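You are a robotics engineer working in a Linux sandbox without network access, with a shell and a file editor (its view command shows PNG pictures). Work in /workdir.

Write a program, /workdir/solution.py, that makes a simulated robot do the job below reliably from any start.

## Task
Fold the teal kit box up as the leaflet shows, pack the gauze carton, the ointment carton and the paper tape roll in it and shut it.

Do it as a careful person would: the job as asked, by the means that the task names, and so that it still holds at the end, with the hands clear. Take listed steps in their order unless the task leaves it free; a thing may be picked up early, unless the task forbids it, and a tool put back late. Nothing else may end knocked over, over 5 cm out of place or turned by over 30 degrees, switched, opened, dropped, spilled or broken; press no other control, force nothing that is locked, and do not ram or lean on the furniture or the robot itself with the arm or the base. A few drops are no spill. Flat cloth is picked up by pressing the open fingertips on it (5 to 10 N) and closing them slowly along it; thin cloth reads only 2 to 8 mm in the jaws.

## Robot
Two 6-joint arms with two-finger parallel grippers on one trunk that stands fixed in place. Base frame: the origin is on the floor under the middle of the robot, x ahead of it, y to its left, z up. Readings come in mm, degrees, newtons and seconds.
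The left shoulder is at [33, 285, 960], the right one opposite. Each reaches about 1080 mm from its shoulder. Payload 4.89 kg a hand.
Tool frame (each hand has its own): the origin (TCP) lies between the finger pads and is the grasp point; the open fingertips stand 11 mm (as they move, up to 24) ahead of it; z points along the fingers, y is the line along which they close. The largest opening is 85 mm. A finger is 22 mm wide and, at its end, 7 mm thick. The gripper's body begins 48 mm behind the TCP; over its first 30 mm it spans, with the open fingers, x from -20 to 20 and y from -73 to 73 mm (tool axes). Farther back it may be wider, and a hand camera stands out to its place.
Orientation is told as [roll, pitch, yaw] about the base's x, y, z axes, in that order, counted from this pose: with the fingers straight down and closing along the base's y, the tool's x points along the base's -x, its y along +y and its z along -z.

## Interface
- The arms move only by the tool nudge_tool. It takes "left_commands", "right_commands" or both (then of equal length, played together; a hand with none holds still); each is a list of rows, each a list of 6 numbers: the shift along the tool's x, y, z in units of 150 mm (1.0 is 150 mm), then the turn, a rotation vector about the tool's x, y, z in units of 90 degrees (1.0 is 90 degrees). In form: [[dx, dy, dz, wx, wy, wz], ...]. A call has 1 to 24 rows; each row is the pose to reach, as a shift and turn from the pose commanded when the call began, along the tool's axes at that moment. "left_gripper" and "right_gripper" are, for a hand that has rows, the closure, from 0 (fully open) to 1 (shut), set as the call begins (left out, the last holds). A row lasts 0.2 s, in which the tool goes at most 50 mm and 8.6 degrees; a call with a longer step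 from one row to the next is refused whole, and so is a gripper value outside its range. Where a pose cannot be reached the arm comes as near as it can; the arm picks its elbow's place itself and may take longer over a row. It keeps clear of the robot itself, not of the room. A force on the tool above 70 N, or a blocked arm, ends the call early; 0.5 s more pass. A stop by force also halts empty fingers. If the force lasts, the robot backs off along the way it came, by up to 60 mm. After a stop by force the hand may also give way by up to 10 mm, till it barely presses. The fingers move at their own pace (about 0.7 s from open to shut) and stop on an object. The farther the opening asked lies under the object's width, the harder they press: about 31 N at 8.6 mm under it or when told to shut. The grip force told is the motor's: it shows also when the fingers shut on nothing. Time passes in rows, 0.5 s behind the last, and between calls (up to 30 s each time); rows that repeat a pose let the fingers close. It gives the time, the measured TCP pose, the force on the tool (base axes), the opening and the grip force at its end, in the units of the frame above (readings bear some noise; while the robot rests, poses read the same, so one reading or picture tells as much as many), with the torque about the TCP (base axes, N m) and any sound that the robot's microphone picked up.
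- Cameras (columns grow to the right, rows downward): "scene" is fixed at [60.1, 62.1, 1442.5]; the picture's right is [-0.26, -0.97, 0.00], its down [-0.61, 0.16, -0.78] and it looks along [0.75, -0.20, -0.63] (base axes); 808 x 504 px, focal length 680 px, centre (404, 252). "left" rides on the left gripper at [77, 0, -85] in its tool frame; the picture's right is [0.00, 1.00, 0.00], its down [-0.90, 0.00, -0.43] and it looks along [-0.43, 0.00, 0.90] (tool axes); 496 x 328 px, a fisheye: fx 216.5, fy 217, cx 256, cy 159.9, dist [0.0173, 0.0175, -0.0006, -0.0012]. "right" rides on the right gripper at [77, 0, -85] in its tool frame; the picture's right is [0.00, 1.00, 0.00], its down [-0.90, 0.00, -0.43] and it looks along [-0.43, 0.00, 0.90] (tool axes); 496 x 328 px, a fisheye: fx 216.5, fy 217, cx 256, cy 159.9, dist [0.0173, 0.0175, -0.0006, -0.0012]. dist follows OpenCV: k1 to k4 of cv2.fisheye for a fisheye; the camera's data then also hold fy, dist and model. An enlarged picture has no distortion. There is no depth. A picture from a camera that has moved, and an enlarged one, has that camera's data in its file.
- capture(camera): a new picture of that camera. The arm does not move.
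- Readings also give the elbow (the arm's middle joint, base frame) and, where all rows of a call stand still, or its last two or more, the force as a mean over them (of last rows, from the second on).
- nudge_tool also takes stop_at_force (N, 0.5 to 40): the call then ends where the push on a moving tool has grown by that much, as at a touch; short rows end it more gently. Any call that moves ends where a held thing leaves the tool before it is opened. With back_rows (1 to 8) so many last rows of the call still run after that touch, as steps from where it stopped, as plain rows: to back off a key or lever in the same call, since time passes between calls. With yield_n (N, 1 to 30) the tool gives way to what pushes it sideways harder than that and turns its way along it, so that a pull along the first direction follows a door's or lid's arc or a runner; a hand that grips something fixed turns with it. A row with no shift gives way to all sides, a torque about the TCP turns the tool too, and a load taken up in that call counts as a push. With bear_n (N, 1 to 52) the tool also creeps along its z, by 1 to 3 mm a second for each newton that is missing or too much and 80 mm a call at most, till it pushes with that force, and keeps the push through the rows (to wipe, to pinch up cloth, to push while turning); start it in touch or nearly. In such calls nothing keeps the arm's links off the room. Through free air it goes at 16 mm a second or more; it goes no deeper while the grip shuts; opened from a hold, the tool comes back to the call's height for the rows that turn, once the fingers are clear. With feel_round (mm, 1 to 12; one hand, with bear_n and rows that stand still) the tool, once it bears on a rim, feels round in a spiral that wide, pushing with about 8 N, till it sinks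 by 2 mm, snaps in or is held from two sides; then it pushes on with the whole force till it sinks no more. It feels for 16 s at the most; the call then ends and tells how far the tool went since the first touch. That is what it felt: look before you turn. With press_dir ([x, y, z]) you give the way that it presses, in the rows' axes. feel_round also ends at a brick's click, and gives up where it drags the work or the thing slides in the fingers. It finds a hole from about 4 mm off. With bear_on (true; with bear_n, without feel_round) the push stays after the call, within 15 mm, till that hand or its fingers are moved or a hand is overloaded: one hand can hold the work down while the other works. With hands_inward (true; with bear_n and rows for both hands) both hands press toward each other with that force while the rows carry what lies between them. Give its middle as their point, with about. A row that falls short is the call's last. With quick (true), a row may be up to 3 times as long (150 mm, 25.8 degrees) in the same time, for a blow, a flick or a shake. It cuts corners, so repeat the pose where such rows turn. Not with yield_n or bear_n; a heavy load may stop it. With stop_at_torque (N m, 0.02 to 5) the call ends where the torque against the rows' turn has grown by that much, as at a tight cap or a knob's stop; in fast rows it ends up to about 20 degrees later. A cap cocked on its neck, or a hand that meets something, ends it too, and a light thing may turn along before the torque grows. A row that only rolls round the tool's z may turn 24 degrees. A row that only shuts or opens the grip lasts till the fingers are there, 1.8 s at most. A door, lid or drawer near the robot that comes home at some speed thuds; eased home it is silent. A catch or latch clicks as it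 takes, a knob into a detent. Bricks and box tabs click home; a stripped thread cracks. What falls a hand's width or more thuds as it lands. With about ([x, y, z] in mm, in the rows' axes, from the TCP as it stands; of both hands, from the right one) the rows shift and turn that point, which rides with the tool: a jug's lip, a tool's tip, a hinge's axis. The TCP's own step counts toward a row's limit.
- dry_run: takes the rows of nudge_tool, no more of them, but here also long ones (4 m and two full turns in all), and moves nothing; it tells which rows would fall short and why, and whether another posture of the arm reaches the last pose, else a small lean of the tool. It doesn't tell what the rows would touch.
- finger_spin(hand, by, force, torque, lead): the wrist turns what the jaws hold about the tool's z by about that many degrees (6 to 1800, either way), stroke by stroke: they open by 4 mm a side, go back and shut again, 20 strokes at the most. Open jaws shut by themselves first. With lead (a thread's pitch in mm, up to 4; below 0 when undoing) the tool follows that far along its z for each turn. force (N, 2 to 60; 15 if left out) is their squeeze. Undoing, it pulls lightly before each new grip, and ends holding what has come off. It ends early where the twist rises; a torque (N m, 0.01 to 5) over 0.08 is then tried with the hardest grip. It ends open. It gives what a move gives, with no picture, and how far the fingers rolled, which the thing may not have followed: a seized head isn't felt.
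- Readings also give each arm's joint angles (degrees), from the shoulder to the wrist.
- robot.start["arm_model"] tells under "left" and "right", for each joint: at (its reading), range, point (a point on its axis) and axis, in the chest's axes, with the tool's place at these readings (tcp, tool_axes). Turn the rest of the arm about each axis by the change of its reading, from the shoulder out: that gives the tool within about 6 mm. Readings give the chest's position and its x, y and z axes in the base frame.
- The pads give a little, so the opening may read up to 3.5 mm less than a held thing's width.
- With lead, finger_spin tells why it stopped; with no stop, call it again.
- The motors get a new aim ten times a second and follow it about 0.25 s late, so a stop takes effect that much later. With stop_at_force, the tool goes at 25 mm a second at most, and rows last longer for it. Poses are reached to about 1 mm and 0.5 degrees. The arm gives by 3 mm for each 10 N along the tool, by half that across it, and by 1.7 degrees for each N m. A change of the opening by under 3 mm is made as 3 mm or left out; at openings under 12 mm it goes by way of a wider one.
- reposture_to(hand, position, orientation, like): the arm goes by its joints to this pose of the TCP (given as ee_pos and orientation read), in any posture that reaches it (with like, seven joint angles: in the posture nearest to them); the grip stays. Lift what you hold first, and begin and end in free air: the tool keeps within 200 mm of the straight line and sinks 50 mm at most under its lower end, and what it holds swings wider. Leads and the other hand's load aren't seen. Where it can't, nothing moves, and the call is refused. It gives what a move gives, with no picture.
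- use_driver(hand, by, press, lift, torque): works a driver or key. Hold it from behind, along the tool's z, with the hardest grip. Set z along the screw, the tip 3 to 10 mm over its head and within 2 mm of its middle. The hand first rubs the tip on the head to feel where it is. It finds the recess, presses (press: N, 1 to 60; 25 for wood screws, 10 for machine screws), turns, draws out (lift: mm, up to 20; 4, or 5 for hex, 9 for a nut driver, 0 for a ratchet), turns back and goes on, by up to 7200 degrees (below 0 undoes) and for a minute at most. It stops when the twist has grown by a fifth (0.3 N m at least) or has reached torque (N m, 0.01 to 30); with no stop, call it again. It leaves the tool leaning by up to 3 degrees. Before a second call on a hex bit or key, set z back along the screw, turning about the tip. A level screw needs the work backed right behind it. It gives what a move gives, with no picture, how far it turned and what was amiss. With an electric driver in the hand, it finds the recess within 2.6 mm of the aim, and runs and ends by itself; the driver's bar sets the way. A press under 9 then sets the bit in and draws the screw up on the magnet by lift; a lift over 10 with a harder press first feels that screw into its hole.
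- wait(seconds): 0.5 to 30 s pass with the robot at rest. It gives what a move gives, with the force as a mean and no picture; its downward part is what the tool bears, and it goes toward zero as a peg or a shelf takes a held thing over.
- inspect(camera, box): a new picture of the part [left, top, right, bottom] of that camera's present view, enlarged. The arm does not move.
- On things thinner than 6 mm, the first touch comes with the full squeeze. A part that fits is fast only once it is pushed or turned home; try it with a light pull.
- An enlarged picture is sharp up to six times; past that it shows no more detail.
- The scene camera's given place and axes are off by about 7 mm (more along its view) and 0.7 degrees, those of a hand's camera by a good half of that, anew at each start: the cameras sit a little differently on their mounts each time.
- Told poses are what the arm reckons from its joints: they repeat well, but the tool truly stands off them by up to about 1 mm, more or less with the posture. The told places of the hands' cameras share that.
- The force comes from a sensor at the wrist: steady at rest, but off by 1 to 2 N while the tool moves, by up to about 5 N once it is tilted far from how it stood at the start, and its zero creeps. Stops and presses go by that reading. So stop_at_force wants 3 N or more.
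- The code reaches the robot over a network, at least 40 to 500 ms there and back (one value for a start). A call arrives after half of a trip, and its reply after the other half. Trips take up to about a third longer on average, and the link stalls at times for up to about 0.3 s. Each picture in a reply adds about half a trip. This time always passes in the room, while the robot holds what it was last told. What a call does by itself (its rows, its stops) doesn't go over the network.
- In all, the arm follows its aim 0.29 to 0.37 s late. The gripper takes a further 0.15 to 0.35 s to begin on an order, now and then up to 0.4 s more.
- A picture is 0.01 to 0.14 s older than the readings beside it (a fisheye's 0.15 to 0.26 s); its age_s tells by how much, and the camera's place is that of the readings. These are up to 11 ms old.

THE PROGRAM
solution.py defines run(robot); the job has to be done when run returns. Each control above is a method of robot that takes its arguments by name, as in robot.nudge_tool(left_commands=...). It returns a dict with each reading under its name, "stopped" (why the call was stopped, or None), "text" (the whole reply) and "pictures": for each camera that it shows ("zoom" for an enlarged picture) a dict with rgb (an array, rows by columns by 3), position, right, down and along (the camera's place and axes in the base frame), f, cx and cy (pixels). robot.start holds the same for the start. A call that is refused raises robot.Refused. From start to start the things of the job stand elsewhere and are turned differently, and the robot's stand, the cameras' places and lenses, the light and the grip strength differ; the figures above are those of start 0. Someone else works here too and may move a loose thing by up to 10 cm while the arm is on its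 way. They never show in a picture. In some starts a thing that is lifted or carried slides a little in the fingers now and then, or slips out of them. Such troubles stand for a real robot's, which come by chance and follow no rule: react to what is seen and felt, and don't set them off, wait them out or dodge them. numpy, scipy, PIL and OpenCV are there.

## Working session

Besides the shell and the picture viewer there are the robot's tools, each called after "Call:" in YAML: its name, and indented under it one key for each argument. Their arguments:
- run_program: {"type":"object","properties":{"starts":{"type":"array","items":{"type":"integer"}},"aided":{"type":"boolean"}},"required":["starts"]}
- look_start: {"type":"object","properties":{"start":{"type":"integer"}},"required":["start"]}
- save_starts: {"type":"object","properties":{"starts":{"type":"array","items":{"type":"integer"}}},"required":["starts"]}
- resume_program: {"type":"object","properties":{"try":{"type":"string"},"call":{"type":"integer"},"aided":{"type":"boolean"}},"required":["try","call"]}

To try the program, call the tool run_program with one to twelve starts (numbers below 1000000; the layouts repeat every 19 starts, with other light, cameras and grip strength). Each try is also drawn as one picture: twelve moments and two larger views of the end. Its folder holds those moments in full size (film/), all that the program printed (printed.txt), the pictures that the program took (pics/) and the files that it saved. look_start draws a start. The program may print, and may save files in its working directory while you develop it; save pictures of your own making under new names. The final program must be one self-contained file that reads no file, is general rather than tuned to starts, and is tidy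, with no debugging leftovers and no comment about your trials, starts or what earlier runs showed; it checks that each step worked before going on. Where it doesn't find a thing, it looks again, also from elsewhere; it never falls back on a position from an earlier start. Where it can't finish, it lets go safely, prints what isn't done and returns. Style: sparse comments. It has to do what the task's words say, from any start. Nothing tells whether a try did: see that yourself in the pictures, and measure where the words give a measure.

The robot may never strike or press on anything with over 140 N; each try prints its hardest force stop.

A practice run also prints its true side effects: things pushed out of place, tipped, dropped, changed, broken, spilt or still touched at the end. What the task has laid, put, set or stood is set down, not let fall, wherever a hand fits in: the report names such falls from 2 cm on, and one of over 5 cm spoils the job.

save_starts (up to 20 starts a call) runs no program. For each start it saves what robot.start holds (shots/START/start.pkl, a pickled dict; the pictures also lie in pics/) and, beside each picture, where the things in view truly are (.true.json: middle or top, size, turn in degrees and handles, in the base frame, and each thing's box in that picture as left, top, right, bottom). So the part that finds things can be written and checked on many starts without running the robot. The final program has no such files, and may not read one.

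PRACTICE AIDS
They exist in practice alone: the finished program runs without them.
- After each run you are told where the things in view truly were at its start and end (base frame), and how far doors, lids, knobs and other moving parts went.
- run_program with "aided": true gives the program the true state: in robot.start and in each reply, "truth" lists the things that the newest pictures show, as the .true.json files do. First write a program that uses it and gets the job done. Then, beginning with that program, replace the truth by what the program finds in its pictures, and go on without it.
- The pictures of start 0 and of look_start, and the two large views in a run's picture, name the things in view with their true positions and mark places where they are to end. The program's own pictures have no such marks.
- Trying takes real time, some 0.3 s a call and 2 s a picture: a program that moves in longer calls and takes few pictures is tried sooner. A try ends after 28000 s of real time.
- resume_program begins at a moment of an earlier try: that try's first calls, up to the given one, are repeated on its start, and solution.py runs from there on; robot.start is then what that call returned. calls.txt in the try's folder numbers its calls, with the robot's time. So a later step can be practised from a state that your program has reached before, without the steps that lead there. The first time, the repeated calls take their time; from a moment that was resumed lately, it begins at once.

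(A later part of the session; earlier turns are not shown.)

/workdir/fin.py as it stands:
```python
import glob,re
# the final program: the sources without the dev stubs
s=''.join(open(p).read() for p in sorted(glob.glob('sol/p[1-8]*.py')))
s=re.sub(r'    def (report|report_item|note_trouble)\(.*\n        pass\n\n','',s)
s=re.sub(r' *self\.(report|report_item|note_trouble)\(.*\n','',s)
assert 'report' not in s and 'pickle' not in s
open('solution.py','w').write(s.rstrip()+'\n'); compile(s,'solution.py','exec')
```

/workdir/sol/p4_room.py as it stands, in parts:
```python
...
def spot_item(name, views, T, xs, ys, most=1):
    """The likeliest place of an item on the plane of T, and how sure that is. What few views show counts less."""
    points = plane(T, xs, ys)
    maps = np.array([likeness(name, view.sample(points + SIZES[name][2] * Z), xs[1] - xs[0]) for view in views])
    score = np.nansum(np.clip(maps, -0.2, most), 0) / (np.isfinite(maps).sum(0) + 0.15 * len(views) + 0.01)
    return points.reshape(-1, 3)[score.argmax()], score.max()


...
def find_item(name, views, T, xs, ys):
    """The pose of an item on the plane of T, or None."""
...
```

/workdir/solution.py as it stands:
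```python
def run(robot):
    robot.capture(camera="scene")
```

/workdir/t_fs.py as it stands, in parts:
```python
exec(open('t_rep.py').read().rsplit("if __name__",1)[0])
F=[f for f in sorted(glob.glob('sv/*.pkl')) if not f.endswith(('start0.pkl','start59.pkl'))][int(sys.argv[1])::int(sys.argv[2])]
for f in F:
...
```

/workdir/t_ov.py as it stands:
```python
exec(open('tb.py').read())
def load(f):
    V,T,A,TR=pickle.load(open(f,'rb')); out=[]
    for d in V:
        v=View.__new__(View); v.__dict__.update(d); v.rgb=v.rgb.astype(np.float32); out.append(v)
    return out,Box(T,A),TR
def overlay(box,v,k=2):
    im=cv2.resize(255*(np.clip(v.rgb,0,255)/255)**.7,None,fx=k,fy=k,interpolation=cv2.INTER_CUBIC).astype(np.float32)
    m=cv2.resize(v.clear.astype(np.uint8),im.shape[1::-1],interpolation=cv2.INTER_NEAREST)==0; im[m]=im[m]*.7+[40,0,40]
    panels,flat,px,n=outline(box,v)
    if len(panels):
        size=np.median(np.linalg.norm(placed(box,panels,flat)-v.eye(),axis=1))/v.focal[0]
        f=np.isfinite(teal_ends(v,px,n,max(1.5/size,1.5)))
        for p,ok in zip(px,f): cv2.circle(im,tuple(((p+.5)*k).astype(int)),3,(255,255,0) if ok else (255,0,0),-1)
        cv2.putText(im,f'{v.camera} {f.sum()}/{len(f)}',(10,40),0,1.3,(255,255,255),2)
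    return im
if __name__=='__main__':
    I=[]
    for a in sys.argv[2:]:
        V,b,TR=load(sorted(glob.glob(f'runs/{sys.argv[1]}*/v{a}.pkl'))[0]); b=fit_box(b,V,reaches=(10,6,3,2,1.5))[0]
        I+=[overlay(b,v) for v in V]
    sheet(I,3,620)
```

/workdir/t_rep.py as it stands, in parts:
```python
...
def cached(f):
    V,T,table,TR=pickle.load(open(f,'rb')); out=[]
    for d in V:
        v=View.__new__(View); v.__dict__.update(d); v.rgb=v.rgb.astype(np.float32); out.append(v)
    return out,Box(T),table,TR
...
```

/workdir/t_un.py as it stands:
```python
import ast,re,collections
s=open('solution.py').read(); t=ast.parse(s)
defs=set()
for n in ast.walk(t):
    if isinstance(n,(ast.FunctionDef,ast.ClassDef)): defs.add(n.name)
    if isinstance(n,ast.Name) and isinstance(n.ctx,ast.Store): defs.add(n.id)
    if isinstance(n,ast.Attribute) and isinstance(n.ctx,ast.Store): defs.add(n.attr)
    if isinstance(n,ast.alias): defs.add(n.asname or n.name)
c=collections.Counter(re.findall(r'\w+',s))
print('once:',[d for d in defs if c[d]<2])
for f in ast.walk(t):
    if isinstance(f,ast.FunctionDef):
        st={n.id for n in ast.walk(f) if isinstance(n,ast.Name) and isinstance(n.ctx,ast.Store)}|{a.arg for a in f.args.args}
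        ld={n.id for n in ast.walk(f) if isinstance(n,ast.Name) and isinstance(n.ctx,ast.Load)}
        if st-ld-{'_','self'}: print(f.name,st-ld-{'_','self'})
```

```bash
cd /workdir && ls sv | wc -l && cat t_it.py | head -30; cat t_st.py | head -30
```

```text
42
exec(open('t_ov.py').read().split("if __name__")[0])
def draw(v,name,poses,k=2):
    im=cv2.resize(255*(np.clip(v.rgb,0,255)/255)**.7,None,fx=k,fy=k,interpolation=cv2.INTER_CUBIC).astype(np.float32)
    m=cv2.resize(v.clear.astype(np.uint8),im.shape[1::-1],interpolation=cv2.INTER_NEAREST)==0; im[m]=im[m]*.8+[20,0,20]
    l,w,h=SIZES[name]
    for P,c in poses:
        if name==TAPE: loop=np.array([22*rot(t*Z)[0]+h*Z for t in range(0,361,20)])
        else: loop=np.array([(-l/2,-w/2,h),(l/2,-w/2,h),(l/2,w/2,h),(-l/2,w/2,h),(-l/2,-w/2,h)])
        cv2.polylines(im,[((v.project(apply(P,loop))+.5)*k).astype(np.int32)],False,c,2)
    return im
def true_pose(TR,name):
    t=TR[name]; return frame(rot(t['yaw']*Z),[*t['centre'][:2],t['centre'][2]-SIZES[name][2]/2])
if __name__=='__main__':
    I=[]
    for a in sys.argv[2:]:
        a,n=a.split(':'); name=next(k for k in SIZES if k[0]==n)
        V,b,TR=load(glob.glob(f'runs/{sys.argv[1]}*/v{a}.pkl')[0]); G=true_pose(TR,name)
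        P=find_item(name,V,frame(p=G[:3,3]),*[np.arange(-170,170,3.0)]*2); print(a,(P-G)[:2,3],G[:3,3])
        I+=[draw(v,name,[(G,(0,255,0)),(P,(255,255,0))]) for v in V]+[np.zeros((9,9,3))]*(3-len(V))
    sheet(I,3,620)
exec(open('t_plan.py').read().split("def steps")[0])
def job(s):
    B,t,e,L,items=room(s); j=Job(Still(s)); j.table,j.ends,j.leaflet,j.items=t,e,L,items; j.box=Box(B); j.box=j.box.mirrored() if B[:3,0]@t[:3,0]<0 else j.box; return j
def moves():
    A=Box(np.eye(4)).angles; M={}
    for n in TRAY_STEPS+LID_STEPS+('lid',):
        M[n]=ways_for(n,A); A=after(n,A)
    return M
def short(n): return ''.join(w[0] for w in n.split()) if ' ' in n else n
if __name__=='__main__':
  M=moves()
  only=os.environ.get('ONLY')
  for s in map(int,sys.argv[1:]):
    j=job(s); d=j.direction(j.box.T); print(s,f'at {j.along(j.box.T):.0f} d{d:.0f} ends',np.round(j.ends),'edge',j.table[:2,3].round(),round(heading(j.table[:3,1])))
    places=np.arange(round(j.ends[0]+100,-1),j.ends[1]-100,40.); print('     ',*[f'{u:4.0f}' for u in places])
    for n,m in M.items():
        if only and short(n) not in only.split(): continue
        r=[choose(j.station(u,d if n in TRAY_STEPS or os.environ.get('KEEP') else 1),j.walls()[:4],*m,keep=40) for u in places]
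        print(f'{short(n):5}',*[f"{c[0]:3.0f}{c[1][0]}" if c[1] else '   -' for c in r])
```

```bash
cd /workdir && export OMP_NUM_THREADS=1 && ls sv && cat > t_all.py <<'EOF'
exec(open('t_rep.py').read().rsplit("if __name__",1)[0])
for f in sorted(glob.glob('sv/*.pkl')):
    try: V,box,table,TR=cached(f)
    except Exception as e: print(f,'skip',repr(e)[:60]); continue
    out=[]
    for name in SIZES:
        xs,ys=np.arange(-TABLE_DEPTH - 20, 12, 3.0), np.arange(-640, 640, 3.0)
        _,sure=spot_item(name,V,table,xs,ys)
        P=find_item(name,V,table,xs,ys); t=TR.get(name)
        if t is None: out.append('  ?  '); continue
        out.append(f"{name[0]} {sure:.2f} "+('NONE' if P is None else f"{np.linalg.norm(P[:2,3]-t['centre'][:2]):5.1f}"))
    print(f,*out,flush=True)
EOF
timeout 560 python t_all.py
```

```text
062_start53.pkl
062_start54.pkl
062_start59.pkl
062_start62.pkl
062_start64.pkl
062_start66.pkl
064_start46.pkl
064_start48.pkl
064_start49.pkl
064_start50.pkl
064_start51.pkl
064_start55.pkl
064_start56.pkl
064_start57.pkl
064_start60.pkl
064_start61.pkl
064_start63.pkl
064_start77.pkl
067_start100.pkl
067_start101.pkl
067_start102.pkl
067_start103.pkl
067_start104.pkl
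067_start105.pkl
067_start106.pkl
067_start107.pkl
067_start108.pkl
067_start109.pkl
067_start110.pkl
067_start111.pkl
074_start112.pkl
074_start113.pkl
074_start114.pkl
074_start115.pkl
074_start116.pkl
074_start117.pkl
074_start118.pkl
074_start119.pkl
074_start120.pkl
074_start121.pkl
074_start122.pkl
074_start123.pkl
sv/062_start53.pkl g 0.57   4.6 o 0.50   2.0 p 0.77   1.3
sv/062_start54.pkl g 0.72   3.7 o 0.60   3.1 p 0.79   1.0
sv/062_start59.pkl g 0.27  12.0 o 0.55   1.2 p 0.87   1.5
sv/062_start62.pkl g 0.72   3.7 o 0.53   1.0 p 0.75   0.6
sv/062_start64.pkl g 0.51   3.7 o 0.74   2.6 p 0.73   0.9
sv/062_start66.pkl g 0.54   3.3 o 0.80   2.3 p 0.81   2.0
sv/064_start46.pkl g 0.75   3.8 o 0.60   0.9 p 0.71   0.8
sv/064_start48.pkl g 0.66   1.5 o 0.49   1.0 p 0.80   1.4
sv/064_start49.pkl g 0.75   3.6 o 0.55   1.5 p 0.76   0.6
sv/064_start50.pkl g 0.58   2.8 o 0.54   0.5 p 0.57   1.2
sv/064_start51.pkl g 0.73   3.6 o 0.55   2.3 p 0.67   1.5
sv/064_start55.pkl g 0.58   3.5 o 0.55   2.6 p 0.65   3.7
sv/064_start56.pkl g 0.59   0.8 o 0.49   0.7 p 0.72   1.9
sv/064_start57.pkl g 0.67   3.1 o 0.58   2.2 p 0.82   0.6
sv/064_start60.pkl g 0.61   4.0 o 0.56   2.0 p 0.67   1.8
sv/064_start61.pkl g 0.61   4.4 o 0.57   1.2 p 0.77   1.1
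sv/064_start63.pkl g 0.65   2.3 o 0.60   2.8 p 0.83   1.4
sv/064_start77.pkl g 0.60   3.7 o 0.45   6.5 p 0.80   0.5
sv/067_start100.pkl g 0.66   2.1 o 0.48   5.1 p 0.75   1.2
sv/067_start101.pkl g 0.68   2.1 o 0.69   2.2 p 0.82   1.6
sv/067_start102.pkl g 0.44   5.7 o 0.73   2.8 p 0.77   1.0
sv/067_start103.pkl g 0.69   2.7 o 0.56   0.7 p 0.73   1.5
sv/067_start104.pkl g 0.53   4.2 o 0.79   2.4 p 0.81   1.1
sv/067_start105.pkl g 0.64   1.0 o 0.52   0.5 p 0.78   0.1
sv/067_start106.pkl g 0.72   3.2 o 0.53  41.5 p 0.71   1.4
sv/067_start107.pkl g 0.58   3.3 o 0.55   0.6 p 0.70   0.6
sv/067_start108.pkl g 0.72   2.5 o 0.57   1.1 p 0.67   0.5
sv/067_start109.pkl g 0.59   2.6 o 0.53   0.2 p 0.79   0.7
sv/067_start110.pkl g 0.59   5.2 o 0.49   1.8 p 0.80   0.5
sv/067_start111.pkl g 0.75   1.2 o 0.55   0.9 p 0.77   2.1
sv/074_start112.pkl g 0.64   3.9 o 0.56   1.7 p 0.54   0.5
sv/074_start113.pkl g 0.64   0.4 o 0.52   0.8 p 0.78   1.0
sv/074_start114.pkl g 0.70   2.7 o 0.52   3.0 p 0.78   1.7
sv/074_start115.pkl g 0.65   0.6 o 0.48   1.3 p 0.79   0.2
sv/074_start116.pkl g 0.75   5.0 o 0.55   0.5 p 0.83   0.5
sv/074_start117.pkl g 0.57   5.9 o 0.59   0.7 p 0.70   0.5
sv/074_start118.pkl g 0.60   3.9 o 0.52   0.8 p 0.77   0.8
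sv/074_start119.pkl g 0.71   1.1 o 0.53   5.7 p 0.70   1.1
sv/074_start120.pkl g 0.65   2.3 o 0.65   1.8 p 0.83   0.9
sv/074_start121.pkl g 0.54   6.4 o 0.73   2.3 p 0.80   1.1
sv/074_start122.pkl g 0.71   2.9 o 0.53   0.8 p 0.73   0.1
sv/074_start123.pkl g 0.56   3.6 o 0.81   2.7 p 0.79   1.2
```

```bash
cd /workdir && export OMP_NUM_THREADS=1 && python fin.py && python t_un.py && grep -cE '.{121,}' solution.py; wc solution.py; cp solution.py final_084.py
```

```text
once: ['run']
0
  2450  15122 119856 solution.py
```

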